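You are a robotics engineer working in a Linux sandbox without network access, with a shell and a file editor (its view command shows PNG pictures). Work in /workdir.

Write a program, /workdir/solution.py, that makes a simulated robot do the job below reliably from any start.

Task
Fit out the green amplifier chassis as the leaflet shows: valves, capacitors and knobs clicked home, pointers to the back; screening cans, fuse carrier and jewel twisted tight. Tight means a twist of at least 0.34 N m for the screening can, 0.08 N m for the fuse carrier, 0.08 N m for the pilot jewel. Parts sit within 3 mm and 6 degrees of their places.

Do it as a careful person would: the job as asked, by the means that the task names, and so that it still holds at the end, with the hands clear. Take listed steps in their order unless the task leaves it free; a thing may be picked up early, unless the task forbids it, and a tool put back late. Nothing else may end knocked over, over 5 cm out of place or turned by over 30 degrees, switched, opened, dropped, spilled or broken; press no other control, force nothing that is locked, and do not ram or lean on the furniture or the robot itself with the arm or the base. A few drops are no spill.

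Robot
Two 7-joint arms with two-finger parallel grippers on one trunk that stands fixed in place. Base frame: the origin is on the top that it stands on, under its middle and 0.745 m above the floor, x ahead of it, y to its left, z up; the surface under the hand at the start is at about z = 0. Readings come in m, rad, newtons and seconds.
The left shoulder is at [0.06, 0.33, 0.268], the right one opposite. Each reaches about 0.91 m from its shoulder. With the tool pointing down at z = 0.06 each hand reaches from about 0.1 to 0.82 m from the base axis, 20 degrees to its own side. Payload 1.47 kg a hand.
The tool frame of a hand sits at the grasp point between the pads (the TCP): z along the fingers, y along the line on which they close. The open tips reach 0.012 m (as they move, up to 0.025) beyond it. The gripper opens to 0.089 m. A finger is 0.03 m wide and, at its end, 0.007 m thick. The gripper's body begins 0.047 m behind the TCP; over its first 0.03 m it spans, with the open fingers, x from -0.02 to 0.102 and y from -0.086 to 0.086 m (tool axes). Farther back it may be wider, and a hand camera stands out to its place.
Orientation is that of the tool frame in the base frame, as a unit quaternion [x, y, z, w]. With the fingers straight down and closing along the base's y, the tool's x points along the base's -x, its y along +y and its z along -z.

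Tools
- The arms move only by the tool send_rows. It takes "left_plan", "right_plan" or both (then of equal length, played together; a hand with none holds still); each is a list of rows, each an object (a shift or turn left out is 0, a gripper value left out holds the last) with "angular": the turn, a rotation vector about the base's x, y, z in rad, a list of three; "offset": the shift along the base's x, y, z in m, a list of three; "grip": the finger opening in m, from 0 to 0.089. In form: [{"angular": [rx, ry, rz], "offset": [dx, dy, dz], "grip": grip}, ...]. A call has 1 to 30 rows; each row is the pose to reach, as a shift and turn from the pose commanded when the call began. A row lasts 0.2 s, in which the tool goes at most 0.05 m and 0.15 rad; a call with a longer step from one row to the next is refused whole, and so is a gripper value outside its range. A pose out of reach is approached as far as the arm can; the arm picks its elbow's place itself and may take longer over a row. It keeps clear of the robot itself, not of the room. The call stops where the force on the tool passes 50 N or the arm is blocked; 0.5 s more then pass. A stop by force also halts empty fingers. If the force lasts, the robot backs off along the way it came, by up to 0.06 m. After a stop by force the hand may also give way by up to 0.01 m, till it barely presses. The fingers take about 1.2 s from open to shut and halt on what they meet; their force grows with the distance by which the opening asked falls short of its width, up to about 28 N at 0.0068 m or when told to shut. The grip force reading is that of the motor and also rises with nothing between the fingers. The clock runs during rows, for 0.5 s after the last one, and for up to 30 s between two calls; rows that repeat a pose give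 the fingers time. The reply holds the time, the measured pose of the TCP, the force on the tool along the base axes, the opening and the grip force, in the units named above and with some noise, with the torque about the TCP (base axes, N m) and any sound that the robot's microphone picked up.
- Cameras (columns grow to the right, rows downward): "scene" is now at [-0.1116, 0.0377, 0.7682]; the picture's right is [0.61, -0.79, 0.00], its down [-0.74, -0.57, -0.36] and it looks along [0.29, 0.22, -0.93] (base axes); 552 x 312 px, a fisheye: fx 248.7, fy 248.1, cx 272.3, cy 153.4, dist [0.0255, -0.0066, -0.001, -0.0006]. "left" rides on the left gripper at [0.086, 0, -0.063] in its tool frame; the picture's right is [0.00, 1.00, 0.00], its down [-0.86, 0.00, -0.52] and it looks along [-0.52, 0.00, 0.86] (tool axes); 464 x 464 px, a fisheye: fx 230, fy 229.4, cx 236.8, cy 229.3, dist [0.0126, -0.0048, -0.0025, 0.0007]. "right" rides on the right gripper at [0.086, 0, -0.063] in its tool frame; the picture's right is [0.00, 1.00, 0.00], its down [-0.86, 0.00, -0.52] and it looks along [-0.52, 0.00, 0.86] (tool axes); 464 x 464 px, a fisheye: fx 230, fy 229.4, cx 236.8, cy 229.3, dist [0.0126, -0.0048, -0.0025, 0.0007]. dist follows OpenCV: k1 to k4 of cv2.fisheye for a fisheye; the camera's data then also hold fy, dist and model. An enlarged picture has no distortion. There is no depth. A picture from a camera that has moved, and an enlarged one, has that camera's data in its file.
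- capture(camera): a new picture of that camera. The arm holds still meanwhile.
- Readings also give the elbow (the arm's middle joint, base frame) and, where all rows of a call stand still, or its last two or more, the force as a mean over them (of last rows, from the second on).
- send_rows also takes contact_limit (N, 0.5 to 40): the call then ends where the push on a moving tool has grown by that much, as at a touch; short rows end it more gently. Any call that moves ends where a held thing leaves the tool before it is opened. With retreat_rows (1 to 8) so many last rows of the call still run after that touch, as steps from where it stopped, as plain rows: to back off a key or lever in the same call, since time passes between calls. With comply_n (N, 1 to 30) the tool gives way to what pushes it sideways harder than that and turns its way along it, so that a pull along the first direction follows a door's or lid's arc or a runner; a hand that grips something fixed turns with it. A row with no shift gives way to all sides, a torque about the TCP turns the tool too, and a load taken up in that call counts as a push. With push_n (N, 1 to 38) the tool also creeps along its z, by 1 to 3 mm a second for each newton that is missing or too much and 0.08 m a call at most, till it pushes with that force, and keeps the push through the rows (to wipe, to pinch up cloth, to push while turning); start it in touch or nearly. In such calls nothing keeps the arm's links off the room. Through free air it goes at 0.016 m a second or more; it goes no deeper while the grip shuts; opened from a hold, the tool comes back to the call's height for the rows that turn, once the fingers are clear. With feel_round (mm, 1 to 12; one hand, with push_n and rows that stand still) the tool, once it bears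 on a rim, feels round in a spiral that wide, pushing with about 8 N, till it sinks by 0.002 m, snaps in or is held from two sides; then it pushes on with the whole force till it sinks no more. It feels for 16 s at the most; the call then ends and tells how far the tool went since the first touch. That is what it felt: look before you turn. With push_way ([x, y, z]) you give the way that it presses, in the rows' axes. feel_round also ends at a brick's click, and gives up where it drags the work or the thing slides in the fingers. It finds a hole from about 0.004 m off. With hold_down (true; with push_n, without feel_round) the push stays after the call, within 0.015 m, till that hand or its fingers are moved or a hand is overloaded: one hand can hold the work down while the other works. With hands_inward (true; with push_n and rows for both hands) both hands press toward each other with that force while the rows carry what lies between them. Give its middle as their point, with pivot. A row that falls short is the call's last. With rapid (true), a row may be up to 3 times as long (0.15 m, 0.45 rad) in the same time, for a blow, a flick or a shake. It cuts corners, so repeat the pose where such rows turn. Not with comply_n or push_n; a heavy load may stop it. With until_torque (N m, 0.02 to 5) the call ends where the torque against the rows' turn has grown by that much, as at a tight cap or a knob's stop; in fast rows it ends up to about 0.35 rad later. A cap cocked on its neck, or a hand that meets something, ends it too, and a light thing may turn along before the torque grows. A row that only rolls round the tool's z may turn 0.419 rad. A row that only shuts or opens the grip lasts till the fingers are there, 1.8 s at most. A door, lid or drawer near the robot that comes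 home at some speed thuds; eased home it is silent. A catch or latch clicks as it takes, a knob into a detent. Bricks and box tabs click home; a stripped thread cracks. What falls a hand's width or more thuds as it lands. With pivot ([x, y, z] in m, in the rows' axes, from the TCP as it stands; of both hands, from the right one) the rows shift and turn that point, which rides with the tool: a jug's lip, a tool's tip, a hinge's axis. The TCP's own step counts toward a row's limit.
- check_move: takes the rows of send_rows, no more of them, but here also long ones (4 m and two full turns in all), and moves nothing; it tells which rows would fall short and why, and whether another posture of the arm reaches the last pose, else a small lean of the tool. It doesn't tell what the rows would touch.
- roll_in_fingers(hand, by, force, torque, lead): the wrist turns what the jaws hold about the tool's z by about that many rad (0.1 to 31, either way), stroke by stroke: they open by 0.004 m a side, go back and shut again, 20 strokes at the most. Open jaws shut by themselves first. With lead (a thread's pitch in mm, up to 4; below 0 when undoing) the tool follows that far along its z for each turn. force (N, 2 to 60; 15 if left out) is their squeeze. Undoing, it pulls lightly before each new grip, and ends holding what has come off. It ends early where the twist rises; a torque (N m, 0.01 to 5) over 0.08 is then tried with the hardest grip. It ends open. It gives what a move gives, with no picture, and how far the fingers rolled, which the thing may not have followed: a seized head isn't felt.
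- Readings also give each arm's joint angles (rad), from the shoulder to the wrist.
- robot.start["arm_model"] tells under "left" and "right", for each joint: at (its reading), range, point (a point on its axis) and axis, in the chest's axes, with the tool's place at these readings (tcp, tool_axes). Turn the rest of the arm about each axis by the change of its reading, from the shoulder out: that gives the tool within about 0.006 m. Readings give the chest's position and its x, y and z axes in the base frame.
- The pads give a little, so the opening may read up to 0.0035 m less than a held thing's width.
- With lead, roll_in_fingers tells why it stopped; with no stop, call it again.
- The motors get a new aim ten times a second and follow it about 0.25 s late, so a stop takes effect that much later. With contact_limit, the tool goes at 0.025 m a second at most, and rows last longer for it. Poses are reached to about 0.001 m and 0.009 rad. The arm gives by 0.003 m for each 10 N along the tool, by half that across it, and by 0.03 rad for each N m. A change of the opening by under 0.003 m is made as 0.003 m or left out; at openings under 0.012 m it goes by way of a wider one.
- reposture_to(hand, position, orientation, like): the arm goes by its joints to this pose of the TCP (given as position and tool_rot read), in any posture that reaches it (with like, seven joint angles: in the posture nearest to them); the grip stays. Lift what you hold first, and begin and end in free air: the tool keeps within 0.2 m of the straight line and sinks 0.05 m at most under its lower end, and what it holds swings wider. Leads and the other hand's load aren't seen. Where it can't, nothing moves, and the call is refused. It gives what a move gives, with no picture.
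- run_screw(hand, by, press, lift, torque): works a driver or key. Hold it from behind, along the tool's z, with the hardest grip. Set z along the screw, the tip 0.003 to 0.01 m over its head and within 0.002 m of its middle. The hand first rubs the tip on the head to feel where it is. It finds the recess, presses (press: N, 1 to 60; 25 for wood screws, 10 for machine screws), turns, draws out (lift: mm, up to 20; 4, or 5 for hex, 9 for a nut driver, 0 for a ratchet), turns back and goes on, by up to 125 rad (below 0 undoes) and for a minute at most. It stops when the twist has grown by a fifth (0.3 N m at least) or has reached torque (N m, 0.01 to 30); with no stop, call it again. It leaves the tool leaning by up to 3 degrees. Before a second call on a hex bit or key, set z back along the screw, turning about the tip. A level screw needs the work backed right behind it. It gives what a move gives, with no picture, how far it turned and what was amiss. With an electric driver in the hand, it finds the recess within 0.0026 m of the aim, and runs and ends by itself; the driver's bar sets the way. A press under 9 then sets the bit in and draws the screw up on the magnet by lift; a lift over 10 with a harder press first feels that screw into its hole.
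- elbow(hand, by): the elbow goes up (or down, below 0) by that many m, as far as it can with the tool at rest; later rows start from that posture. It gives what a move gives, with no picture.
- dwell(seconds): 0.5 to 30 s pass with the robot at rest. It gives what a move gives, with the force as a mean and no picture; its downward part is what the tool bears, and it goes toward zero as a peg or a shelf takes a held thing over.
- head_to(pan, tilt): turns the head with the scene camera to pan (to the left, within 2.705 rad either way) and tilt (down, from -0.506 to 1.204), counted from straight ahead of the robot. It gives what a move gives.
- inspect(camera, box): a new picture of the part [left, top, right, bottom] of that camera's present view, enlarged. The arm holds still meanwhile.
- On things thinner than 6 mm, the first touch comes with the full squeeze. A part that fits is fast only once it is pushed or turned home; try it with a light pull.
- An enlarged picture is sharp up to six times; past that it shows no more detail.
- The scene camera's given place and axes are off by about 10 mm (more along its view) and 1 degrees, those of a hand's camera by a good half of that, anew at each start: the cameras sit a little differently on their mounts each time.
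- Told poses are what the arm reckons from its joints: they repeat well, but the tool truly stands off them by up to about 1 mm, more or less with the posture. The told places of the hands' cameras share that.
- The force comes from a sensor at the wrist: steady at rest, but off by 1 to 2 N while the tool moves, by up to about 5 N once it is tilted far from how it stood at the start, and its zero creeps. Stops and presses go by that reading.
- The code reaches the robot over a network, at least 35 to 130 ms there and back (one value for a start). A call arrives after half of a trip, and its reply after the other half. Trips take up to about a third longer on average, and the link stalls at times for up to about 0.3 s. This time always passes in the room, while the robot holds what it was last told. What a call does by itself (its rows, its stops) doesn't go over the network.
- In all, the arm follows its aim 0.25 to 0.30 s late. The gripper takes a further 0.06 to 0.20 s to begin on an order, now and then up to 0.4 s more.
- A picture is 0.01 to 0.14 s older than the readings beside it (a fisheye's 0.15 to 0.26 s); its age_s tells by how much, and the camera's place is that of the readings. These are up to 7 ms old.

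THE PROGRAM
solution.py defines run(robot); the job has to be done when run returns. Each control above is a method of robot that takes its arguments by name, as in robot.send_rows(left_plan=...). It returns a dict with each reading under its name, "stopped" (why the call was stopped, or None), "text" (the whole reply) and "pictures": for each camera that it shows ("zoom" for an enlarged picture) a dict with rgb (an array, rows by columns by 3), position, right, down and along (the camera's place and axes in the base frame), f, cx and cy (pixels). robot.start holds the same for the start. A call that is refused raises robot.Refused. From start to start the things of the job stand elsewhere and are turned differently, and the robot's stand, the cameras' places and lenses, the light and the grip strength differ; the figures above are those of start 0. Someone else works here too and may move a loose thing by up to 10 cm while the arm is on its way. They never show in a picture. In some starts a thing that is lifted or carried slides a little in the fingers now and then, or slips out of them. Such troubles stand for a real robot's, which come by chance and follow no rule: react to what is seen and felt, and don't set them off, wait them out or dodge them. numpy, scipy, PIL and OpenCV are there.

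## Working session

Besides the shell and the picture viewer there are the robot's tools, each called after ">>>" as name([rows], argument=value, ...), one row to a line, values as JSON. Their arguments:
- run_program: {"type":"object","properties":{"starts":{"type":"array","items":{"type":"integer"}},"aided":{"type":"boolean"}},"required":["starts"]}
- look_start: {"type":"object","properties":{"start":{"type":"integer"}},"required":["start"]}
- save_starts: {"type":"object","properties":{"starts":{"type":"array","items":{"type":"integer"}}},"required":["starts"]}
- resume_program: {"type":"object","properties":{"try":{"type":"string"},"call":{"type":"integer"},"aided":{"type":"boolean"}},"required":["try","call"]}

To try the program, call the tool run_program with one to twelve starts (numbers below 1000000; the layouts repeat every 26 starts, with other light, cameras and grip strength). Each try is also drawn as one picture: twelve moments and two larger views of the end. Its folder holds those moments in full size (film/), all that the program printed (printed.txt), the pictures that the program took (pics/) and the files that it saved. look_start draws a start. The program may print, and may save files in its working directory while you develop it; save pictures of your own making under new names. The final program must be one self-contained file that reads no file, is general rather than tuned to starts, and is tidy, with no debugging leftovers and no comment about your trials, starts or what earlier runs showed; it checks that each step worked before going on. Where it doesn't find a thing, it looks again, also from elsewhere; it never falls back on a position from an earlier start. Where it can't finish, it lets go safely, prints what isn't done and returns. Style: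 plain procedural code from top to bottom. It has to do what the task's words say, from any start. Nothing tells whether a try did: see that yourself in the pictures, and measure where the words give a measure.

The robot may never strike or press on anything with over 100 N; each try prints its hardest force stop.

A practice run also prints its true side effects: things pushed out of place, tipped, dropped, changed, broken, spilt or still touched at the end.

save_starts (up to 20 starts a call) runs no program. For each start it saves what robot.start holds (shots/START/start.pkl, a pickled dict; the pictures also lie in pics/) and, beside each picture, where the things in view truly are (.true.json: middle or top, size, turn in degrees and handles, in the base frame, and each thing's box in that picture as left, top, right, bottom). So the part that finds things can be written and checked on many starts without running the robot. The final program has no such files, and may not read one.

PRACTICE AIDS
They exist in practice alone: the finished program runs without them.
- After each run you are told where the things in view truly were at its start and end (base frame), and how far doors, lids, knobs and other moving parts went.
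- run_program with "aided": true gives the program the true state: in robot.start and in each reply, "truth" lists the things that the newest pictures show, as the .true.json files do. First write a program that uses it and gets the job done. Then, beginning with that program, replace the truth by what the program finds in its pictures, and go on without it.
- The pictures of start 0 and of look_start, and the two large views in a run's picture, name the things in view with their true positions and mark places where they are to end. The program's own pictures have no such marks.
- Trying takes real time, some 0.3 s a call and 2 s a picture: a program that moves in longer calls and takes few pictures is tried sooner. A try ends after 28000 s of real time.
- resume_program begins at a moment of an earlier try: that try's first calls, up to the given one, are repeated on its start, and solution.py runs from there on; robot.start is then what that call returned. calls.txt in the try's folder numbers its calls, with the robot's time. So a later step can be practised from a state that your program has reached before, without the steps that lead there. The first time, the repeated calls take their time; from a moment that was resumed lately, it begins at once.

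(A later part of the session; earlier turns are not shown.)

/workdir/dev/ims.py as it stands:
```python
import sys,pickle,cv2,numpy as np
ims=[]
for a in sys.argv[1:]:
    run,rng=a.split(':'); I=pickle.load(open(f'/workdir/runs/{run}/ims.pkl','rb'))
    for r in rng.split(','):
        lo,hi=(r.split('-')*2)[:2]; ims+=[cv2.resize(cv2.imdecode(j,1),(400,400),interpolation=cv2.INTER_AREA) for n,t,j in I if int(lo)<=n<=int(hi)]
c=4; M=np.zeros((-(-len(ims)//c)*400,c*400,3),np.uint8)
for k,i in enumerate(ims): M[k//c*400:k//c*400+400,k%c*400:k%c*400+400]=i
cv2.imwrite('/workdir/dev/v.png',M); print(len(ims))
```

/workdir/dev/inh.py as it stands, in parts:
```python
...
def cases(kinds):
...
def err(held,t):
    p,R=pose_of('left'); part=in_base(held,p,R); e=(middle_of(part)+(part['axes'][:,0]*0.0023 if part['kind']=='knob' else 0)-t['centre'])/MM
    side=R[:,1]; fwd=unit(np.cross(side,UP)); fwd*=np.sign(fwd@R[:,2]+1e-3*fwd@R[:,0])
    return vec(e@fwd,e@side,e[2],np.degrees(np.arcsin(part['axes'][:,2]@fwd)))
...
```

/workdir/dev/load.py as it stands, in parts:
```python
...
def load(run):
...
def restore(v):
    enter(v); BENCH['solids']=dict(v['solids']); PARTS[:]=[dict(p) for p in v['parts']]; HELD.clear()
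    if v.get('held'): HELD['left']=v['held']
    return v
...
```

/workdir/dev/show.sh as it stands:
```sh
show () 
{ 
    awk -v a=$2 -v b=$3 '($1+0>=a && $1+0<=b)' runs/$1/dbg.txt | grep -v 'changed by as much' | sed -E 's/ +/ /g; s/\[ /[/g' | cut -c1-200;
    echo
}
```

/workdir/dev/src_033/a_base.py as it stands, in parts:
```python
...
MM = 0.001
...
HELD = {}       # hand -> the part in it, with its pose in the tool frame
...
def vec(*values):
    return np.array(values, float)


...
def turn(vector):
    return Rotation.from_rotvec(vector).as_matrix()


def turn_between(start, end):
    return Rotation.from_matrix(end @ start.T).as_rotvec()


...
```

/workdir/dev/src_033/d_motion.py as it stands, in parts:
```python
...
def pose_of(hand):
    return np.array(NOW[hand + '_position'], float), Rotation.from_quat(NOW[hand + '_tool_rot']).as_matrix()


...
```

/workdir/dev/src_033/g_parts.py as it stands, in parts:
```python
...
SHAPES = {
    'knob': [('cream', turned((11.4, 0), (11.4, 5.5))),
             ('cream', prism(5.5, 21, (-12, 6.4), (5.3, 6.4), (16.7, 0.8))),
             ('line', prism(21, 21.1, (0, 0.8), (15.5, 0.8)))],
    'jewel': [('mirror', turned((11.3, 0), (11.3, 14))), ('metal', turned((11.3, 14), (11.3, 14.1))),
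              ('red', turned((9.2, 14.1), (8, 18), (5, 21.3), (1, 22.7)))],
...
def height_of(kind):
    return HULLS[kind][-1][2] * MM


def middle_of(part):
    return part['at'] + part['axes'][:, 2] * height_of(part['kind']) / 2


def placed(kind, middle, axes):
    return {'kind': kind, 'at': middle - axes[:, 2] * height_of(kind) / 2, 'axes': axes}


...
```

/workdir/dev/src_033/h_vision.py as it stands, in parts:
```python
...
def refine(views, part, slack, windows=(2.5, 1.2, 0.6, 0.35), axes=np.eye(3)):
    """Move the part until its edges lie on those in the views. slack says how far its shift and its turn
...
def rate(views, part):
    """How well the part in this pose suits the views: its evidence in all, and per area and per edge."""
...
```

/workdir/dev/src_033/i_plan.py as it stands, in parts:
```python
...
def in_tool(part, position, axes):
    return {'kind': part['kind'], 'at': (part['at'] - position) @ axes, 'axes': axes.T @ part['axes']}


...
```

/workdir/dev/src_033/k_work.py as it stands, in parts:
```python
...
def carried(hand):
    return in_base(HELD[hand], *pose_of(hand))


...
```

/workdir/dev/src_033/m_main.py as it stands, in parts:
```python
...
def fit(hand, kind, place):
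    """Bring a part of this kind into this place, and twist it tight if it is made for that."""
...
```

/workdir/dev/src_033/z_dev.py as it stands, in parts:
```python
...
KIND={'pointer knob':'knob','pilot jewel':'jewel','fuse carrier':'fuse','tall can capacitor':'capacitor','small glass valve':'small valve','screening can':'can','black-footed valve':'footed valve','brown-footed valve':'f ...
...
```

```bash
cd /workdir; . dev/show.sh; show 033_start37 420 520 | cut -c1-190; show 033_start59 600 840 | grep -v 'travel failed [12]' | cut -c1-190
```

```text
 420 738.0 put down [-0.43 -0.03 0.05] [0.4, 0.3, 0.1]
 425 742.9 examine 0 capacitor [280. 50. 29.] sc 7853 col 2.08 sh 1.00 err [0.4 0.2 -0.8] tilt 90/90 vote 0.0
 428 747.5 examine 1 capacitor [280. 50. 29.] sc 13617 col 1.83 sh 0.89 err [0.3 0.5 -0.7] tilt 90/90 vote 2.2
 428 747.5 fit plan [280. 50. 29.] cost 0.3 lean 45
 433 756.4 before capacitor [280. 51. 29.] sc 7667 col 2.04 sh 1.00 err [0.7 -0.2 -0.8] tilt 90/90 shift [0.3 -0.7 -0.1]
 435 761.5 gripped 34.7 of 34.6 [0.7, 1.3, -0.4] off [0.14 0.32 0.29]
 441 770.7 in hand capacitor [18. 52. 128.] sc 2276 col 0.09 sh 0.91 err [-1.3 -0.5 2.1] tilt 2/0 | moved [-1.4 -0.2 1. ] rot [-0.1 2.3 0.1] was sh 0.90 err [0.1 -0.3 1.1] tilt 0/0
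 443 774.2 press 6 at [19.7 52. 69. ] [0.7, 0.9, -1.6] 
 444 776.4 press 6 at [19.9 51.6 63.7] [1.2, 0.3, 2.9] 
 445 778.6 press 6 at [19.9 51.5 63.6] [1.1, 1.2, 5.3] 
 446 780.8 press 14 at [19.5 51.7 63.4] [0.7, 0.7, 12.3] 
 447 783.0 press 26 at [19.7 51.3 61.7] [-3.8, 1.8, 24.4] heard: snap
 449 785.6 STEP small valve (39, -8) ref 2 cpu 145
 449 785.6 fit plan [-223. -75. 49.] cost -0.4 lean 0
 455 792.4 before small valve [-223. -75. 49.] sc 2480 col 1.94 sh 0.93 err [-0.7 1.5 0.1] tilt 0/0 shift [-0.5 -0. 0.1]
 457 797.5 gripped 20.3 of 20.8 [0.2, 0.6, -0.6] off [0.38 -0.34 -0.26]
 463 804.3 in hand small valve [41. -9. 127.] sc 244 col -0.77 sh 0.89 err [-1.8 -0.1 -2.8] tilt 16/0 | moved [-2.2 -0.1 1.2] rot [-0.2 -16.3 -0. ] was sh 0.69 err [0.4 -0. -4. ] tilt 0/0
 464 805.6 INSERT FAILED
 470 814.2 put down [0.48 0.56 4.24] [0.6, 0.1, 0.1]
 488 828.8 CHASSIS 4 24 (array([0.02, 0. , 0.03]), np.float64(0.05677487478144756))
 491 831.9 examine 0 small valve [-224. -75. 49.] sc 1963 col 2.79 sh 0.99 err [-0.3 0.9 0.1] tilt 0/0
 494 836.8 examine 1 small valve [-224. -75. 49.] sc 4386 col 1.98 sh 0.90 err [-0.3 0.9 0.1] tilt 0/0
 494 836.8 fit plan [-224. -75. 49.] cost -0.4 lean 0
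 498 843.1 before small valve [-224. -76. 49.] sc 2415 col 1.84 sh 0.93 err [-0.3 1.6 0.1] tilt 0/0 shift [0. 0.6 0.1]
 500 848.2 gripped 20.8 of 20.8 [0.8, 0.2, -0.2] off [0.54 -0.14 -0.06]
 506 855.1 in hand small valve [39. -7. 128.] sc 1527 col 0.30 sh 0.93 err [-0.9 -0.3 -0.1] tilt 1/0 | moved [-0.6 -0.1 0. ] rot [-0. -0.4 0. ] was sh 0.92 err [-0.4 -0.3 -0.1] tilt 0/0
 508 859.7 press 6 at [39. -8.1 75.8] [-0.3, 0.3, 5.9] 
 509 861.9 press 6 at [39. -8.1 75.6] [-0.2, 0.4, 5.5] 
 510 864.1 press 14 at [39.2 -7.7 73.7] [0.3, 1.6, 12.0] 
 511 866.3 press 26 at [39.1 -7.8 69.6] [-5.6, 1.4, 25.6] heard: snap
 513 868.9 STEP small valve (85, -8) ref 2 cpu 150
 513 868.9 fit plan [-223. -5. 49.] cost -0.4 lean 0
 519 876.2 before small valve [-223. -5. 49.] sc 2077 col 1.41 sh 0.93 err [-0.2 0.6 0.1] tilt 0/0 shift [-0.8 -0.3 0. ]

 600 1053.5 press 6 at [85.8 -7.9 123.5] [-0.7, -3.2, 3.0] 
 601 1055.7 press 6 at [87.8 -8.2 116.9] [0.4, -1.7, 0.7] 
 602 1057.9 press 6 at [87.9 -8. 107. ] [0.7, -2.2, 0.5] 
 603 1060.2 press 6 at [88.2 -8. 98.5] [0.4, -2.2, 0.9] 
 604 1062.4 press 6 at [88.5 -8. 89.5] [0.7, -1.9, 0.6] 
 605 1064.6 press 6 at [89.1 -7.9 82.6] [-1.0, -3.0, 0.6] 
 606 1066.8 press 6 at [89.1 -7.7 78.6] [1.2, -2.3, 4.2] 
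 607 1069.2 press 6 at [88.9 -7.8 78.5] [0.8, -2.7, 4.5] 
 609 1071.0 in hand can [88. -8. 168.] sc 2563 col 0.83 sh 0.99 err [-0.5 0.9 -3.7] tilt 0/5 | moved [0.4 -0. -0.2] rot [0. 0. 0.1] was sh 0.99 err [-0.9 0.9 -3.4] tilt 0/5
 611 1074.4 press 6 at [88.3 -8.3 116.9] [0.7, -1.5, 0.7] 
 612 1076.6 press 6 at [88.1 -7.9 106.8] [0.4, -1.8, 0.4] 
 613 1078.8 press 6 at [88.3 -7.7 94.4] [-0.9, -3.1, 0.4] 
 614 1081.1 press 6 at [88.8 -7.8 83.4] [0.4, -2.1, 1.3] 
 615 1083.3 press 6 at [88.7 -7.8 78.6] [-0.3, -2.0, 3.4] 
 616 1085.5 press 6 at [88.7 -7.6 78.6] [0.3, -2.2, 6.9] 
 618 1087.3 in hand can [89. -8. 167.] sc 2563 col 0.84 sh 0.99 err [-0.8 1. -3.3] tilt 0/5 | moved [0.2 0. 0.2] rot [0. 0.2 0. ] was sh 0.99 err [-1. 1. -3.4] tilt 0/5
 620 1090.8 press 6 at [84.4 -7.8 123. ] [-0.9, -3.3, 3.8] 
 621 1093.0 press 6 at [86.1 -7.4 117.6] [0.4, -2.6, 0.4] 
 622 1095.3 press 6 at [86.7 -7.5 107.7] [0.2, -2.3, 0.8] 
 623 1097.5 press 6 at [86.7 -7.7 100.4] [-0.5, -3.1, 0.8] 
 624 1099.7 press 6 at [87.6 -7.4 92.9] [0.6, -1.4, 1.4] 
 625 1101.9 press 6 at [88. -7.3 87.1] [0.7, -1.7, 1.3] 
 626 1104.2 press 6 at [88.5 -7.6 80.6] [0.6, -1.7, 0.9] 
 627 1106.4 press 6 at [88.5 -7.5 78.5] [-0.3, -1.1, 7.1] 
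 628 1108.6 press 6 at [88.5 -7.5 78.4] [-0.2, -1.1, 7.4] 
 630 1110.4 in hand can [88. -8. 167.] sc 2586 col 0.84 sh 0.99 err [-0.6 0.1 -3. ] tilt 0/4 | moved [0.2 -0. 0.2] rot [0. 0. 0.] was sh 0.99 err [-0.8 0.1 -3.1] tilt 0/4
 632 1113.8 press 6 at [85.6 -6.2 119.6] [-1.0, -2.0, 0.2] 
 633 1116.1 press 6 at [86.1 -6.2 111. ] [0.7, -1.6, 0.7] 
 634 1118.3 press 6 at [86.2 -6.8 103.7] [0.2, -2.0, 1.0] 
 635 1120.5 press 6 at [87. -6.8 96.6] [0.2, -1.4, 1.0] 
 636 1122.8 press 6 at [87.7 -6.7 90.2] [-1.7, -1.9, 1.7] 
 637 1125.2 press 6 at [88. -7.3 83.9] [-1.6, -3.2, 0.6] 
 638 1127.4 press 6 at [88.4 -7.4 78.5] [-0.2, -1.3, 3.5] 
 639 1129.6 press 6 at [88.1 -7.1 78.5] [0.5, -1.7, 6.5] 
 641 1131.4 in hand can [88. -8. 168.] sc 2648 col 0.83 sh 0.99 err [-0.9 0.4 -2.5] tilt 0/4 | moved [0.2 0. 0.1] rot [0. -0.3 0. ] was sh 0.98 err [-1.1 0.4 -2.6] tilt 1/4
 643 1134.9 press 6 at [86. -9.5 120.1] [0.4, -3.2, 0.6] 
 644 1137.1 press 6 at [86.2 -9.4 112. ] [0.6, -2.3, 0.9] 
 645 1139.4 press 6 at [86.7 -9.1 104.7] [0.2, -3.2, 0.3] 
 646 1141.6 press 6 at [86.9 -8.8 94.9] [0.0, -2.9, 0.8] 
 647 1143.8 press 6 at [87.5 -8.5 88.5] [0.6, -2.7, 0.8] 
 648 1146.1 press 6 at [88.1 -8.1 81.8] [0.6, -1.3, 0.5] 
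 649 1148.3 press 6 at [88.1 -8.1 78.4] [0.7, -1.5, 4.4] 
 650 1150.5 press 6 at [88.1 -8. 78.4] [0.7, -1.6, 4.6] 
 652 1153.2 INSERT FAILED
 659 1166.9 put down [-0.05 0.41 4.59] [0.1, -0.7, 1.0]
 673 1183.1 CHASSIS 4 12 (array([0.26, -0. , -0.04]), np.float64(0.00901892829233883))
 676 1187.1 examine 0 can [492. -65. 18.] sc 4026 col 1.32 sh 0.95 err [-0.4 0.5 4.1] tilt 91/90 vote 0.0
 679 1191.2 examine 1 can [492. -65. 15.] sc 7460 col 1.12 sh 0.87 err [-0.2 -0.1 0.6] tilt 90/90 vote 0.0
 682 1195.8 examine 2 can [492. -65. 15.] sc 12817 col 1.28 sh 0.88 err [-0.4 -0. 0.6] tilt 90/90 vote 3.1
 682 1195.8 fit plan [492. -65. 15.] cost 2.2 lean 60
 687 1204.2 before can [493. -64. 15.] sc 4139 col 1.17 sh 0.94 err [-0.1 -0.9 0.5] tilt 90/90 shift [0.3 -0.9 -0.1]
 689 1209.5 gripped 29.2 of 29.2 [0.4, -0.7, 1.0] off [-0.12 0.09 0.5 ]
 697 1222.1 in hand can [85. -7. 181.] sc 2773 col 0.79 sh 0.96 err [-1.3 0.1 -5.7] tilt 2/12 | moved [0.9 -0.1 -1.9] rot [0.1 2.2 0.1] was sh 0.54 err [-2.2 0.2 -3.8] tilt 0/12
 699 1225.9 press 6 at [85. -7.4 129.6] [0.5, -0.8, 6.5] 
 701 1226.8 in hand can [85. -8. 168.] sc 2800 col 0.84 sh 0.99 err [-1.9 0.3 -6. ] tilt 1/10 | moved [0.1 -0. 0.7] rot [0. 0.9 0. ] was sh 0.97 err [-2. 0.4 -6.7] tilt 0/10
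 703 1230.3 press 6 at [84.6 -7.7 129. ] [0.7, -1.2, 6.8] 
 704 1232.6 press 6 at [85.1 -8.2 129. ] [0.4, -0.8, 4.8] 
 706 1233.4 in hand can [85. -9. 166.] sc 2614 col 0.76 sh 0.99 err [-2.1 0.8 -4. ] tilt 1/9 | moved [0.2 0. 0.6] rot [-0. 0.9 -0.1] was sh 0.98 err [-2.3 0.8 -4.6] tilt 0/9
 708 1236.8 press 6 at [85.2 -5.8 129. ] [1.1, -1.1, 4.5] 
 709 1239.1 press 6 at [85. -5.5 128.9] [0.7, -1.4, 4.5] 
 711 1239.9 in hand can [86. -6. 167.] sc 2861 col 0.90 sh 0.97 err [-2. -0.2 -5.4] tilt 0/9 | moved [-0.2 -0. -0.3] rot [0. -0.5 0. ] was sh 0.97 err [-1.8 -0.2 -5.1] tilt 0/9
 713 1243.3 press 6 at [84.4 -10. 128.8] [1.3, -0.2, 4.5] 
 714 1245.6 press 6 at [84.2 -9.9 128.7] [0.1, -0.4, 4.7] 
 716 1246.4 in hand can [85. -10. 168.] sc 2747 col 0.77 sh 0.99 err [-2.2 0.4 -5.6] tilt 0/9 | moved [0.4 0. -0.3] rot [0. 0.1 -0. ] was sh 0.99 err [-2.6 0.4 -5.3] tilt 0/9
 718 1249.9 press 6 at [82.7 -7.9 128.8] [1.4, -0.1, 4.0] 
 719 1252.1 press 6 at [82.6 -8. 128.8] [0.5, -0.8, 6.1] 
 721 1253.1 in hand can [83. -8. 168.] sc 2637 col 0.75 sh 0.98 err [-1.1 0.5 -5.2] tilt 2/10 | moved [0.6 -0. 0.1] rot [0. 0.8 0. ] was sh 0.98 err [-1.7 0.5 -5.3] tilt 1/10
 723 1256.5 press 6 at [86.9 -8. 128.6] [-0.5, -0.9, 6.8] 
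 724 1258.8 press 6 at [86.9 -7.9 128.7] [0.0, -0.6, 4.3] 
 726 1260.4 INSERT FAILED
 733 1271.3 put down [0.38 0.09 11.5 ] [1.1, -1.5, 0.5]
 747 1288.4 CHASSIS 4 11 (array([0.16, 0.26, -0.02]), np.float64(-0.002148421823232396))
 751 1294.2 examine 0 can [491. -59. 15.] sc 4125 col 1.87 sh 0.61 err [6.2 1.9 1.2] tilt 94/90 vote 0.0
 754 1297.9 examine 1 can [492. -60. 14.] sc 7306 col 1.44 sh 0.64 err [5.4 1.8 0.5] tilt 90/90 vote 0.0
 757 1301.9 examine 2 can [494. -62. 15.] sc 11170 col 1.36 sh 0.69 err [2.4 1.3 0.6] tilt 90/90 vote 1.6
 759 1310.3 SWING left dq 1.15 err 0.51 [-0.4 -0.2 0.2] 
 763 1315.7 travel failed 0 7 [2.2 0.04 0.55 2.06 -1.05 2.35 -1.69] [2.66 0.47 -0.69 1.82 -0.34 1.38 -2.02]
 770 1325.8 examine 3 can [497. -63. 15.] sc 15580 col 1.17 sh 0.90 err [-0.2 0.4 0.6] tilt 90/90 vote 3.0
 770 1325.8 rest plan can [497. -63. 15.] cost 0.8 -> [460. 10. 35.] [-0. 0. 1.]
 771 1330.9 travel failed 0 no way [2.82 0.55 -0.9 1.83 -0.22 1.35 -2.1 ] [1.48 0.38 -0.1 1.92 0.28 1.36 -0.06]
 771 1330.9 rest plan can [370. -194. 15.] cost 1.8 -> [340. 70. 27.] [0.7 0.7 0. ]
 771 1330.9 travel failed 0 no way [2.82 0.55 -0.9 1.83 -0.22 1.35 -2.1 ] [0.42 0.43 1.79 2.78 2.2 -0.79 1.1 ]
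 771 1330.9 rest plan can [370. -194. 15.] cost 1.9 -> [340. 70. 27.] [0.7 0.7 0. ]
 771 1330.9 travel failed 0 no way [2.82 0.55 -0.9 1.83 -0.22 1.35 -2.1 ] [-0.03 -0.57 1.28 2.77 -2.28 -0.76 -1.43]
 771 1330.9 rest plan can [497. -63. 15.] cost 2.6 -> [340. 70. 27.] [-0.9 -0.4 0. ]
 771 1330.9 travel failed 0 no way [2.82 0.55 -0.9 1.83 -0.22 1.35 -2.1 ] [1.36 0.26 0.15 2.07 0.06 1.19 0.23]
 771 1330.9 rest plan can [370. -194. 15.] cost 2.0 -> [340. 70. 27.] [0.9 0.4 0. ]
 771 1330.9 travel failed 0 no way [2.82 0.55 -0.9 1.83 -0.22 1.35 -2.1 ] [0.94 -0.03 0.09 2.71 -2.72 -0.58 -1.26]
 771 1330.9 rest plan can [497. -63. 15.] cost 3.7 -> [340. 70. 27.] [-0.9 -0.4 0. ]
 772 1361.9 travel failed 0 no way [2.82 0.55 -0.9 1.83 -0.22 1.35 -2.1 ] [1.41 0.28 -0.12 2.08 0.44 1.23 -0.29]
 775 1371.8 SWING left dq 1.19 err 0.76 [0.8 0.2 0.6] 
 778 1375.0 before can [497. -62. 15.] sc 4471 col 1.28 sh 0.91 err [-0.1 -0.2 0.6] tilt 90/90 shift [0.1 -0.7 -0. ]
 780 1380.2 gripped 28.8 of 29.1 [-0.4, -0.5, 1.5] off [-0.49 0.45 0.1 ]
 789 1392.2 put down [-0.25 0.06 7.43] [0.1, -1.0, 0.1]
 794 1397.5 examine 0 can [342. 69. 27.] sc 5985 col 2.07 sh 0.90 err [-0. -0.3 0.6] tilt 90/90 vote 0.0
 797 1401.2 examine 1 can [343. 69. 27.] sc 11630 col 1.98 sh 0.89 err [-0.1 -0.5 0.6] tilt 90/90 vote 2.7
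 797 1401.2 fit plan [343. 69. 27.] cost 0.9 lean 45
 801 1407.9 before can [343. 69. 27.] sc 4019 col 1.43 sh 0.90 err [-0. -0.8 0.5] tilt 90/90 shift [0.1 -0.3 -0. ]
 803 1413.1 gripped 28.0 of 29.2 [0.5, -1.1, 0.3] off [-0.39 -0.1 0.34]
 809 1422.3 in hand can [85. -8. 178.] sc 2683 col 0.97 sh 0.97 err [-0.3 0.5 -0.8] tilt 1/0 | moved [0. -0. 0.2] rot [-0. -0.6 -0. ] was sh 0.94 err [-0.3 0.5 -1.1] tilt 0/0
 811 1426.1 press 6 at [85.1 -8.1 113. ] [0.9, -1.1, 0.7] 
 812 1428.3 press 6 at [85.2 -7.8 101.8] [0.6, -1.2, 0.4] 
 813 1430.5 press 6 at [85.4 -7.8 86.4] [0.8, -1.6, 0.6] 
 814 1432.8 press 6 at [85.1 -7.8 74. ] [0.7, -1.3, 0.7] 
 815 1435.0 press 6 at [85.5 -7.6 68. ] [-0.4, -1.2, 6.0] 
 816 1437.2 press 6 at [85.5 -7.6 68. ] [-0.4, -1.2, 6.1] 
 821 1446.1 gripped for the twist 28.4 of 29.6 [1.9, -0.4, 0.2] [0.3 -0.27 0.08 2.57 0.04 0.84 1.75]
 823 1449.5 twist 0 load -0.03 turned -1.73 tq 0.34 [85. -7.9 143.5] -177.0
 828 1458.3 gripped for the twist 28.8 of 29.6 [0.5, -0.2, 0.4] [0.45 -0.27 -0.06 2.57 -0.02 0.84 -0.99]
 829 1460.4 STOP send_rows stopped in row 6 (left hand): the torque grew by the amount asked; the commanded pose is now the measured one
 830 1460.4 stroke turned -0.45 -177.0
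 832 1461.9 twist 1 load 0.00 turned -0.94 tq 0.29 [83.5 -8.1 147.1] TIGHT -177.0
 834 1464.7 STEP can (131, -8) ref 14 cpu 216
 834 1464.7 rest plan can [370. -194. 15.] cost 1.7 -> [340. 70. 27.] [0.7 0.7 0. ]
 835 1467.0 travel failed 0 no way [0.56 -0.35 -0.16 2.48 -0.06 1.01 -1.9 ] [0.42 0.43 1.79 2.78 2.2 -0.79 1.1 ]
```

```bash
cd /workdir; . dev/show.sh; show 033_start59 575 601 | cut -c1-190; python3 dev/ims.py 033_start59:580-612,697-707 033_start37:463,506
```

```text
 575 1014.1 twist 1 load -0.01 turned -0.68 tq 0.27 [38.2 -8. 146.5] TIGHT 18.0
 577 1016.9 STEP can (85, -8) ref 3 cpu 154
 577 1016.9 fit plan [490. -64. 14.] cost 1.9 lean 60
 581 1022.5 before can [490. -64. 14.] sc 4245 col 1.22 sh 0.94 err [0.4 -0.9 0.5] tilt 90/90 shift [0. -0.1 -0. ]
 583 1028.2 gripped 29.2 of 29.2 [-0.1, -0.6, 0.7] off [-0.25 -0.09 -0.01]
 593 1043.2 in hand can [89. -8. 180.] sc 2680 col 0.73 sh 0.91 err [-2. 0.1 -7.2] tilt 1/11 | moved [-1.3 0.3 -4.1] rot [-0.1 -0.7 -0.2] was sh 0.41 err [-0.7 -0.1 -3. ] tilt 0/11
 595 1047.0 press 6 at [84.3 -7.7 129.2] [0.6, -0.8, 6.0] 
 596 1049.3 press 6 at [84.3 -7.7 129.2] [0.7, -1.1, 6.1] 
 598 1050.1 in hand can [81. -8. 167.] sc 2397 col 0.73 sh 0.99 err [-1. 0.6 -2.7] tilt 7/12 | moved [1.4 -0. 3.6] rot [0. 6.5 0. ] was sh 0.94 err [-2.5 0.7 -6.3] tilt 0/12
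 600 1053.5 press 6 at [85.8 -7.9 123.5] [-0.7, -3.2, 3.0] 
 601 1055.7 press 6 at [87.8 -8.2 116.9] [0.4, -1.7, 0.7] 

9
```

View /workdir/dev/v.png

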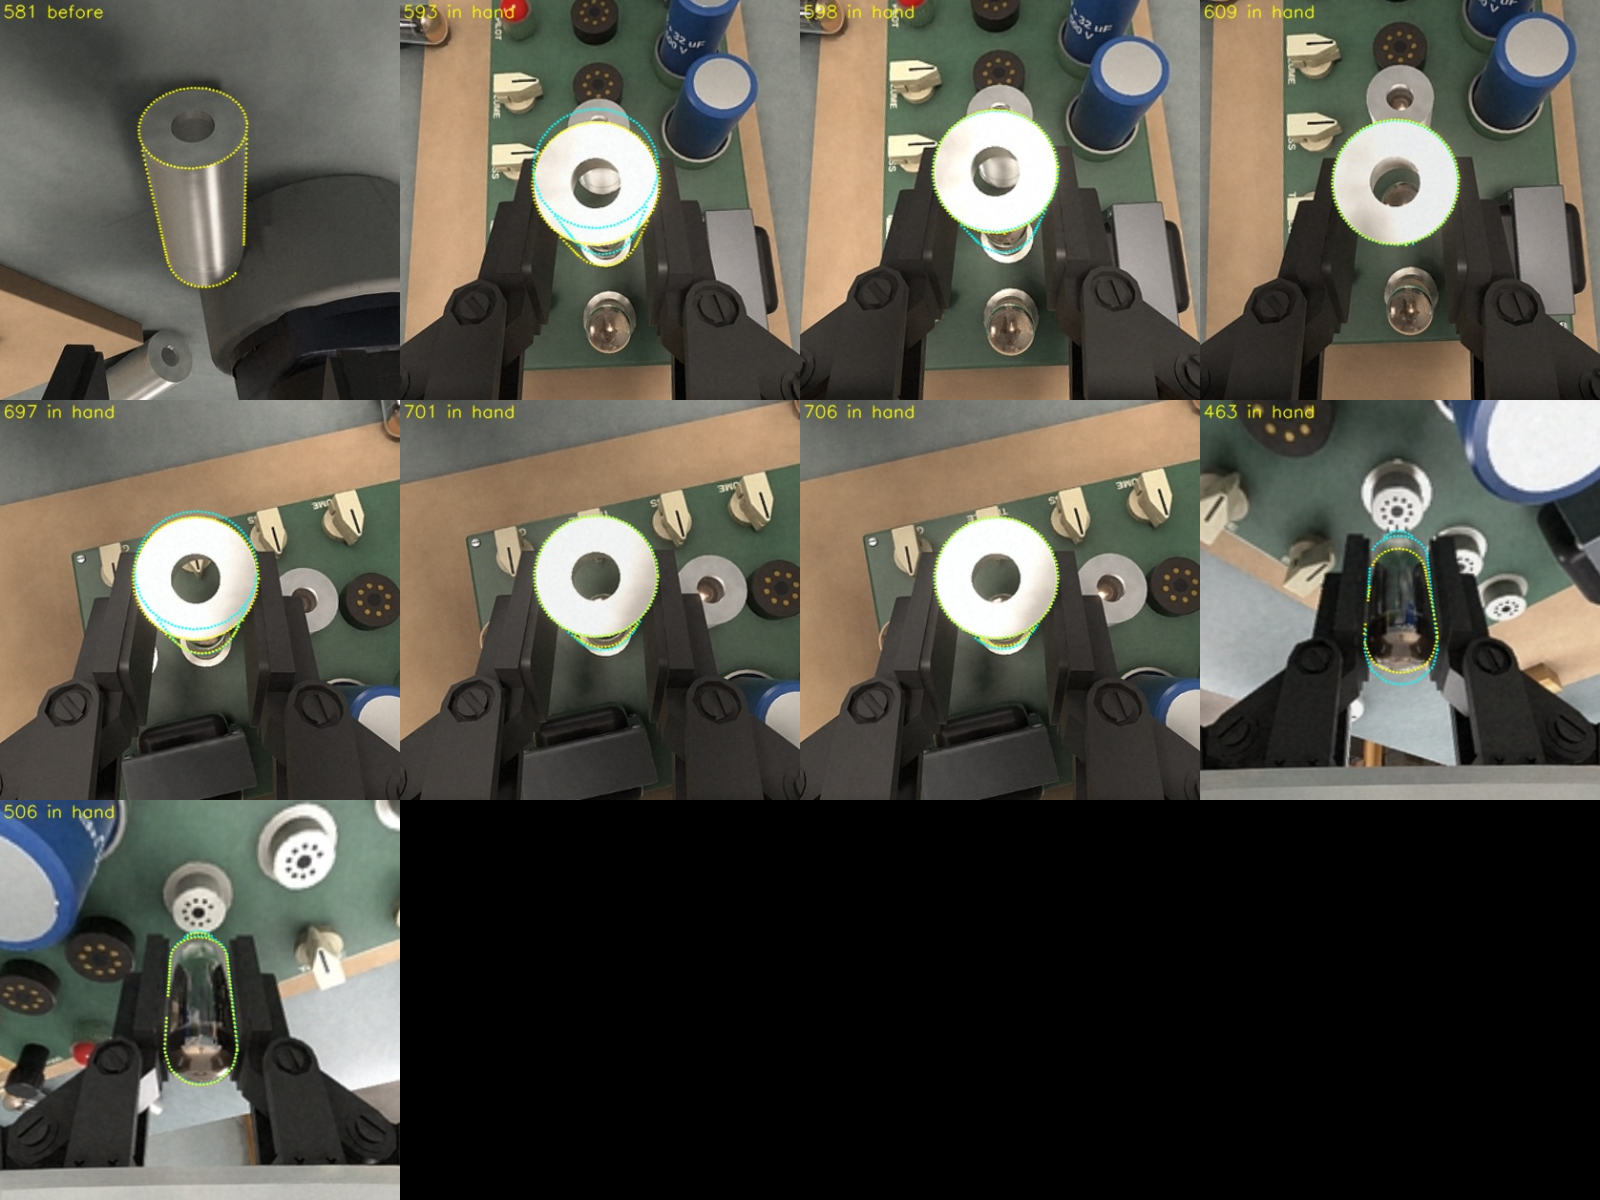

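```bash
cd /workdir; cat > dev/t70.py <<'EOF'
exec(open('/workdir/dev/load.py').read())
out=[]
for run in sorted(glob.glob('/workdir/runs/02[346]_*')+glob.glob('/workdir/runs/03[023]_*')):
    try: L=pickle.load(open(run+'/log.pkl','rb'))
    except Exception: continue
    last=-99; lastheld=None
    for v in L:
        if v['tag']=='close' and v.get('held') and v['truth']:
            v['first']=lastheld is None; lastheld=1; v['run']=run[-11:]
            if v['held']['kind'] in('black valve','brown valve'): v['held']['kind']='footed valve'
            for p in v['parts']:
                if p['kind'] in('black valve','brown valve'): p['kind']='footed valve'
            out.append(v)
        elif v['tag']=='close': lastheld=None
pickle.dump(out,open('/workdir/dev/inhand.pkl','wb')); print(len(out),sum(v['first'] for v in out))
print(out[-1]['truth'][0])
EOF
python3 dev/t70.py | cut -c1-600; ls -la dev/inhand.pkl
```

```text
1140 986
{'name': 'brown-footed valve', 'centre': [0.539, 0.344, 0.137], 'size': [0.032, 0.032, 0.09], 'yaw': -167.0, 'tilt': 0, 'foot_top_z': [0.092, 0.182]}
-rw-r--r-- 1 agent agent 367314258 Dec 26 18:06 dev/inhand.pkl
```

```bash
cd /workdir; cat > dev/t71.py <<'EOF'
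exec(open('/workdir/dev/inh.py').read().split("if __name__")[0])
import collections
N=collections.Counter(); small=collections.defaultdict(list)
for v in L:
    if not v['first']: continue
    restore(v); part=carried('left'); T=[t for t in v['truth'] if KIND.get(t['name'])==part['kind']]
    if not T: continue
    t=min(T,key=lambda t:np.linalg.norm(middle_of(part)-t['centre']))
    if np.linalg.norm(middle_of(part)-t['centre'])>0.03: continue
    e=err(HELD['left'],t); N[part['kind']]+=1; lean=np.degrees(np.arccos(-pose_of('left')[1][2,2]))
    p,R=pose_of('left'); h=(p+R[:,2]*0.005-part['at'])[2]/MM
    if np.linalg.norm(e[:3])>2.6 or t['tilt']>2: print(v['run'],v['n'],part['kind'],'lean %.0f tcp h %.0f'%(lean,h),'true-believed',(-e[:3]).round(1),'tilt',t['tilt'])
    else: small[part['kind'],lean>20].append([*e[:3],t['tilt']])
print(N)
for k,s in sorted(small.items()): print(k,len(s),np.mean(s,0).round(1),np.std(s,0).round(1))
EOF
python3 dev/t71.py | sort -k3,3 -s | cut -c1-200
```

```text
Counter({'knob': 220, 'can': 180, 'small valve': 169, 'footed valve': 169, 'capacitor': 116, 'fuse': 58, 'jewel': 17})
('can', np.False_) 11 [ 0.  -0.   0.2  0. ] [0.8 0.4 0.5 0. ]
('capacitor', np.False_) 11 [-0.1 -0.  -0.3  0. ] [0.7 0.6 0.4 0. ]
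('jewel', np.False_) 15 [-0.1  0.1 -0.7  0.2] [1.  0.5 0.3 0.5]
('can', np.True_) 156 [-0.1  0.1  0.1  0.2] [0.8 0.5 0.7 0.5]
('knob', np.True_) 2 [-0.2 -0.1 -0.5  0. ] [0.7 0.2 0.9 0. ]
('knob', np.False_) 207 [-0.  -0.1 -0.3  0.3] [0.6 0.4 0.6 0.5]
('fuse', np.True_) 50 [-0.1  0.1 -0.   0.2] [0.7 0.5 0.7 0.4]
('capacitor', np.True_) 95 [0.  0.  0.3 0.2] [0.8 0.5 0.7 0.4]
/023_start5 262 can lean 45 tcp h 50 true-believed [1.1 0.1 1.1] tilt 4
/023_start6 352 can lean 45 tcp h 50 true-believed [ 1.9 -0.2  2.1] tilt 5
/024_start3 650 can lean 60 tcp h 48 true-believed [-0.4  1.5  4.3] tilt 0
/024_start7 817 can lean 60 tcp h 48 true-believed [ 7.4 -0.2  1.1] tilt 31
026_start39 567 can lean 45 tcp h 50 true-believed [ 3.2 -0.3 -2.7] tilt 1
026_start40 628 can lean 45 tcp h 50 true-believed [ 2.6 -0.8 -0.5] tilt 1
030_start33 585 can lean 60 tcp h 50 true-believed [7.2 0.2 2. ] tilt 30
032_start29 571 can lean 45 tcp h 50 true-believed [-2.5 -0.6 -1. ] tilt 3
032_start57 666 can lean 45 tcp h 50 true-believed [-2.4 -0.3 -0.5] tilt 3
033_start37 664 can lean 45 tcp h 50 true-believed [-1.9  0.5  0.1] tilt 3
033_start59 593 can lean 60 tcp h 48 true-believed [ 3.   0.1 -0.9] tilt 11
033_start59 697 can lean 60 tcp h 54 true-believed [ 4.4 -0.2  0. ] tilt 12
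033_start64 487 can lean 45 tcp h 50 true-believed [ 3.2 -0.1 -3.6] tilt 0
/024_start9 479 capacitor lean 60 tcp h 50 true-believed [ 2.9 -0.7  0. ] tilt 2
026_start40 497 capacitor lean 53 tcp h 50 true-believed [-1.2 -0.3 -2.4] tilt 0
030_start30 522 capacitor lean 52 tcp h 50 true-believed [ 1.7 -0.7 -2.3] tilt 3
032_start29 487 capacitor lean 45 tcp h 50 true-believed [ 3.2  0.2 -1.1] tilt 3
032_start37 428 capacitor lean 60 tcp h 48 true-believed [-1.3  0.5 -1.3] tilt 180
032_start37 513 capacitor lean 60 tcp h 60 true-believed [-0.6  0.6 -0.2] tilt 180
032_start53 960 capacitor lean 45 tcp h 50 true-believed [ 2.7 -0.6 -1. ] tilt 5
032_start56 465 capacitor lean 52 tcp h 50 true-believed [ 1.9  0.5 -2.2] tilt 1
033_start53 484 capacitor lean 23 tcp h 54 true-believed [-1.  -1.5 -2.4] tilt 1
033_start67 578 capacitor lean 53 tcp h 50 true-believed [ 2.5  0.4 -0.3] tilt 3
024_start11 825 footed valve lean 53 tcp h 68 true-believed [ 1.8 -0.1 -3. ] tilt 4
024_start11 930 footed valve lean 60 tcp h 68 true-believed [ 1.8  0.1 -3. ] tilt 4
/024_start5 662 footed valve lean 60 tcp h 68 true-believed [ 1.7  0.1 -4.6] tilt 2
/024_start9 830 footed valve lean 60 tcp h 68 true-believed [ 1.6  0.4 -5. ] tilt 1
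026_start36 856 footed valve lean 60 tcp h 68 true-believed [12.9 -0.   4.1] tilt 1
026_start44 1117 footed valve lean 60 tcp h 70 true-believed [ 2.1 -0.1  2. ] tilt 1
030_start29 2006 footed valve lean 60 tcp h 60 true-believed [ 0.9 -0.6 -3.8] tilt 1
030_start30 791 footed valve lean 52 tcp h 78 true-believed [ 0.5 -0.5 -3.5] tilt 2
030_start33 751 footed valve lean 60 tcp h 70 true-believed [ 0.9  0.5 -2.9] tilt 2
030_start45 773 footed valve lean 53 tcp h 66 true-believed [ 2.5  0.7 -0.6] tilt 1
030_start46 696 footed valve lean 60 tcp h 70 true-believed [-0.3 -0.1 -0.1] tilt 3
030_start48 620 footed valve lean 52 tcp h 68 true-believed [ 2.6  0.1 -1. ] tilt 2
030_start50 730 footed valve lean 60 tcp h 68 true-believed [ 1.4 -0.2 -5.1] tilt 1
032_start53 1172 footed valve lean 45 tcp h 70 true-believed [ 3.1 -0.1 -2.7] tilt 1
032_start53 1372 footed valve lean 37 tcp h 70 true-believed [ 2.2 -0.5 -2.5] tilt 8
032_start56 746 footed valve lean 45 tcp h 70 true-believed [ 1.6 -0.4 -4.3] tilt 1
032_start56 809 footed valve lean 53 tcp h 68 true-believed [ 1.4  0.5 -4.4] tilt 1
032_start57 784 footed valve lean 60 tcp h 68 true-believed [ 1.6 -0.5 -3.2] tilt 2
033_start37 702 footed valve lean 30 tcp h 59 true-believed [ 1.3 -0.  -2.8] tilt 0
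033_start37 724 footed valve lean 53 tcp h 68 true-believed [ 3.1 -0.9 -1.7] tilt 2
033_start53 762 footed valve lean 45 tcp h 70 true-believed [ 3.1 -0.4 -0.9] tilt 6
033_start60 985 footed valve lean 53 tcp h 68 true-believed [ 1.4 -0.1 -1.5] tilt 3
033_start64 640 footed valve lean 45 tcp h 72 true-believed [-0.5 -0.2 -3.3] tilt 2
033_start66 727 footed valve lean 60 tcp h 68 true-believed [ 1.3  0.5 -3.2] tilt 2
033_start67 835 footed valve lean 60 tcp h 64 true-believed [ 2.8 -0.2 -4.3] tilt 4
026_start36 526 fuse lean 60 tcp h 26 true-believed [2.9 0.9 0.4] tilt 1
026_start44 383 fuse lean 60 tcp h 24 true-believed [ 1.2 -0.   0.4] tilt 10
026_start44 471 fuse lean 30 tcp h 35 true-believed [-0.9 -2.1  0.7] tilt 26
030_start50 335 fuse lean 52 tcp h 26 true-believed [-0.5 -0.2 -2.9] tilt 0
032_start29 366 fuse lean 53 tcp h 26 true-believed [-1.2 -0.2 -2.6] tilt 4
032_start56 417 fuse lean 53 tcp h 26 true-believed [ 2.7  0.8 -1.5] tilt 0
032_start75 523 fuse lean 45 tcp h 28 true-believed [-0.6 -0.6  1.8] tilt 4
033_start60 651 fuse lean 30 tcp h 31 true-believed [-0.2 -0.1 -2.7] tilt 0
030_start30 381 jewel lean 60 tcp h 24 true-believed [ 1.4 -0.4 -2.5] tilt 7
033_start60 619 jewel lean 8 tcp h 22 true-believed [ 0.5  0.3 -2.6] tilt 3
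/024_start3 437 knob lean 8 tcp h 35 true-believed [ 0.9  0.7 -3. ] tilt 0
/024_start5 368 knob lean 8 tcp h 27 true-believed [-1.6 -0.2  1.6] tilt 3
030_start48 304 knob lean 7 tcp h 27 true-believed [ 0.4 -0.1  2. ] tilt 4
032_start53 347 knob lean 8 tcp h 27 true-believed [-1.2 -0.3  0.7] tilt 4
032_start58 286 knob lean 0 tcp h 29 true-believed [-0.5 -0.3 -1.6] tilt 3
032_start75 394 knob lean 0 tcp h 27 true-believed [ 1.5 -0.4  2.2] tilt 1
032_start75 473 knob lean 0 tcp h 27 true-believed [-0.1 -1.   2.4] tilt 0
033_start53 386 knob lean 0 tcp h 27 true-believed [-0.9  0.2  2.4] tilt 3
033_start63 315 knob lean 0 tcp h 27 true-believed [-2.6  0.   2.4] tilt 0
033_start66 372 knob lean 15 tcp h 26 true-believed [-1.4 -0.2  0.2] tilt 3
033_start67 291 knob lean 8 tcp h 35 true-believed [ 0.7  0.4 -2.3] tilt 3
('footed valve', np.False_) 19 [-0.2 -0.  -0.1  0.1] [0.9 0.4 0.7 0.3]
('small valve', np.False_) 162 [-0.  -0.  -0.1  0.1] [0.7 0.4 0.7 0.3]
('footed valve', np.True_) 125 [-0.7 -0.   0.1  0.6] [0.8 0.4 0.8 0.5]
/024_start2 822 small valve lean 60 tcp h 32 true-believed [-3.4 -0.2 -1. ] tilt 4
/024_start3 605 small valve lean 0 tcp h 38 true-believed [ 1.8 -0.2 -2.1] tilt 0
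/024_start9 684 small valve lean 0 tcp h 32 true-believed [-0.  -0.5 -3.5] tilt 0
026_start40 585 small valve lean 0 tcp h 32 true-believed [ 0.6  1.1 -4.2] tilt 0
026_start44 686 small valve lean 0 tcp h 36 true-believed [-3.3  0.5 -1.4] tilt 1
032_start75 656 small valve lean 0 tcp h 32 true-believed [ 0.8  0.2 -3.1] tilt 1
033_start37 463 small valve lean 0 tcp h 32 true-believed [-0.4  0.  -4. ] tilt 0/workdir/dev/t71.py:10: RuntimeWarning: invalid value encountered in arccos
  e=err(HELD['left'],t); N[part['kind']]+=1; lean=np.degrees(np.arccos(-pose_of('left')[1][2,2]))
```

```bash
cd /workdir; cat dev/src/c_world.py | sed -n 1,121p
```

```text
# ---------------------------------------------------------------- the room

BOARD_TOP = 12
BOXES = {                                   # bench mm: x, y and z from and to
    'board': (-401, 400, -160, 120, 0, BOARD_TOP),
    'label': (-381, -271, -158, -137, 0, BOARD_TOP + 0.1),
    'chassis': (-160, 160, -85, 85, 0, 62),
    'transformer': (-151, -80, 28, 83, 0, 124),
    'choke': (76, 138, 32, 79, 0, 112),
    'rack': (-322, -200, -105, 92, 0, 27),
    'block': (324, 365, -95, -53, 0, 32),
    'cloth': (-700, -446, -380, -64, 0, 60),
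    'back wall': (-900, 1300, 398, 600, 0, 1500),
    'posters': (-900, 1300, 378, 600, 150, 1500),
    'behind the leaflet': (-215, 215, 325, 400, 0, 370),
    'side wall': (-900, -715, -600, 600, 0, 1500),
    'cabinet': (790, 1300, -100, 600, 0, 300),
}
PLACES = {                                  # bench mm: x, y, and the radius and top of the fitting there
    'knob': [(x, -62, 5, 77) for x in (128, 80, 32, -16)],
    'jewel': [(-73, -62, 10, 82)],
    'fuse': [(-129, -62, 9.5, 82)],
    'capacitor': [(-36, 52, 21.5, 80), (19, 52, 21.5, 80)],
    'small valve': [(x, -8, 11.5, 77) for x in (39, 85, 131)],
    'can': [(x, -8, 11.5, 77) for x in (39, 85, 131)],
    'footed valve': [(x, -8, 16.5, 77) for x in (-16, -71, -126)],
}
BROWN_SOCKET = PLACES['footed valve'][2]


def box(x0, x1, y0, y1, z0, z1):
    middle = on_bench((x0 + x1) / 2, (y0 + y1) / 2, (z0 + z1) / 2)
    return middle, BENCH['axes'], vec(x1 - x0, y1 - y0, z1 - z0) * MM / 2


def rod(start, end, radius):
    return (start + end) / 2, frame(end - start), vec(radius, np.linalg.norm(end - start) / 2)


def leaflet(x, y, yaw, doubt):
    """The leaning leaflet, shifted and turned from its usual stand, and widened by the doubt in that."""
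    axes = about_z(BENCH['yaw'] + yaw) @ turn([-0.51, 0, 0])
    return on_bench(x, 183 + y, 0) + axes @ vec(0, 0, 150) * MM, axes, vec(210 + doubt, 2, 165) * MM


def set_bench(origin, yaw):
    """Lay the fixed solids out round the chassis. A solid is its middle, its axes and its half sizes."""
    BENCH.update(origin=origin, yaw=yaw, axes=about_z(yaw))
    solids = {name: box(*limits) for name, limits in BOXES.items()}
    for x, y, radius, top in {place for places in PLACES.values() for place in places}:
        solids[x, y] = rod(on_bench(x, y, 60), on_bench(x, y, top), radius * MM)
    solids['leaflet'] = leaflet(0, -30, 0, 100)
    solids['pole foot'] = rod(vec(0, 0, 0), vec(0, 0, 0.04), 0.053)
    solids['pole neck'] = rod(vec(0, 0, 0), vec(0, 0, 0.12), 0.042)
    solids['bracket'] = (vec(-0.022, 0.003, 0.115), np.eye(3), vec(0.116, 0.037, 0.022))
    solids['pole'] = rod(vec(0.01, 0.005, 0.1), vec(-0.03, 0.005, 0.7), 0.035)
    solids['head'] = rod(vec(-0.06, 0, 0.66), vec(-0.06, 0, 0.9), 0.12)
    for hand, top in SHOULDER.items():
        solids[hand, 'foot'] = rod(top * (1, 1, 0), top * (1, 1, 0.06), 0.064)
        solids[hand, 'column'] = rod(top * (1, 1, 0), top, 0.056)
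        solids[hand, 'shoulder'] = rod(top - 0.075 * UP, top + 0.07 * UP, 0.103)
    BENCH['solids'] = solids


def distance(points, solid):
    middle, axes, half = solid
    x, y, z = np.abs(axes.T @ (points - middle).T)
    x, y = (x - half[0], y - half[1]) if len(half) == 3 else (np.hypot(x, y) - half[0], -1.0)
    z = z - half[-1]
    outside = np.sqrt(np.maximum(x, 0) ** 2 + np.maximum(y, 0) ** 2 + np.maximum(z, 0) ** 2)
    return outside + np.minimum(np.maximum(np.maximum(x, y), z), 0)


def clearance(centres, radii, solids, far=0.04):
    """The room between sets of balls (..., n, 3) and the table or the solids, up to far."""
    flat = centres.reshape(-1, 3)
    radius = np.broadcast_to(radii, centres.shape[:-1]).ravel()
    room = np.minimum(flat[:, 2] - radius, far)
    low, high = (np.ascontiguousarray(flat.T) + side * (radius + far) for side in (-1, 1))
    middles, axes, halves = (np.array(values) for values in zip(*[(m, a, (h[0], h[-2], h[-1])) for m, a, h in solids]))
    extents = (np.abs(axes) * halves[:, None]).sum(-1)
    starts, ends = middles - extents, middles + extents
    for k in np.flatnonzero(((low.min(1) < ends) & (high.max(1) > starts)).all(1)):
        near = np.flatnonzero(((low < ends[k, :, None]) & (high > starts[k, :, None])).all(0))
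        if len(near):
            room[near] = np.minimum(room[near], distance(flat[near], solids[k]) - radius[near])
    return room.reshape(centres.shape[:-1]).min(-1)


def room_for(positions, axes, balls, solids):
    """The clearance of balls in the tool frame, for tool poses."""
    return clearance(positions[..., None, :] + balls[:, :3] @ np.swapaxes(axes, -1, -2), balls[:, 3], solids, 0.015)


def obstacles(hand, but=()):
    """All that this hand must keep clear of, the other arm included."""
    other = HANDS[hand == 'left']
    position, axes, elbow, wrist, _ = forward(other, joints_of(other))
    solids = [solid for name, solid in BENCH['solids'].items() if not any(name is b or name == b for b in but)]
    solids += [rod(position + 0.03 * axes[:, 2], position - 0.3 * axes[:, 2], 0.11),
               rod(wrist, elbow, 0.11), rod(elbow, SHOULDER[other], 0.085)]
    return solids + [solid for part in PARTS if not any(part is b for b in but) for solid in part_solids(part)]


def all_balls(hand, joints, balls):
    """The balls at the tool and then those of the arm, for postures (n, 7): centres and radii."""
    position, axes = forward(hand, joints)[:2]
    on_arm, radii = arm_balls(hand, joints)
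    at_tool = position[:, None] + balls[:, :3] @ axes.transpose(0, 2, 1)
    return np.concatenate([at_tool, on_arm], 1), np.r_[balls[:, 3], radii]


def arm_room(hand, joints, balls, solids):
    """The clearance of the arm and of the balls at its tool, from the solids and from the upper arm."""
    centres, radii = all_balls(hand, joints, balls)
    outer, upper = centres[:, :-6] - SHOULDER[hand], centres[:, -2:-1] - SHOULDER[hand]
    share = ((outer * upper).sum(-1) / (upper ** 2).sum(-1)).clip(0, 1)
    own = np.linalg.norm(outer - share[..., None] * upper, axis=-1) - radii[:-6] - 0.065
    return np.minimum(clearance(centres, radii, solids), own.min(-1))
```

```bash
cd /workdir; cat > dev/t72.py <<'EOF'
exec(open('/workdir/dev/inh.py').read().split("if __name__")[0])
half=int(sys.argv[1]); L=[v for v in L if v['first']][half::2]; out=[]
for v,t,view in cases(list(SHAPES)):
    part,(position,axes)=carried('left'),pose_of('left')
    if t['tilt']>90: continue
    h=height_of(part['kind'])/2/MM; e0=err(HELD['left'],t); sg=np.sign(-e0[0]) if t['tilt']>2 or part['kind']=='footed valve' else 0
    def rec(fit,tag):
        e=err(in_tool(fit,position,axes),t); true_tilt=-sg*t['tilt']
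        return dict(tag=tag,sharp=fit['sharp'],score=fit['score'],colour=fit['colour'],e=e,dt=e[3]-true_tilt,bottom=e[0]-h*np.radians(e[3]-true_tilt),shift=(middle_of(fit)-middle_of(part))@axes/MM,rot=np.degrees(turn_between(part['axes'],fit['axes'])@axes[:,1]))
    def seen_from(x,z,angle,sl):
        swung=turn(angle*axes[:,1])
        start=placed(part['kind'],position+swung@(middle_of(part)-position)+axes@vec(x,0,z)*MM,swung@part['axes'])
        return rate([view],refine([view],start,(0.003,0.0005,0.003,0.02,sl,0.02),axes=axes))
    shifts=((0,0),(5,0),(-5,0),(0,6),(0,-6)); F=[rec(rate([view],part),'was')]
    for sl in (0.004,0.02,0.15): F+=[rec(seen_from(x,z,0,sl),sl) for x,z in shifts]
    if max(f['sharp'] for f in F[:6])<0.93: F+=[rec(seen_from(x,z,a,0.15),'swung') for x,z in shifts for a in (0.25,-0.25,0.5,-0.5)]
    out.append(dict(run=v['run'],n=v['n'],kind=part['kind'],lean=np.degrees(np.arccos(min(1,-axes[2,2]))),tilt=t['tilt'],F=F))
    v.pop('rgb')
pickle.dump(out,open('/workdir/dev/ih%d.pkl'%half,'wb')); print(len(out))
EOF
export OMP_NUM_THREADS=1; (python3 dev/t72.py 0 > dev/a.txt 2>&1 &); timeout 570 python3 dev/t72.py 1 > dev/b.txt 2>&1; sleep 5; cat dev/a.txt dev/b.txt | cut -c1-200
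```

```text
462
```

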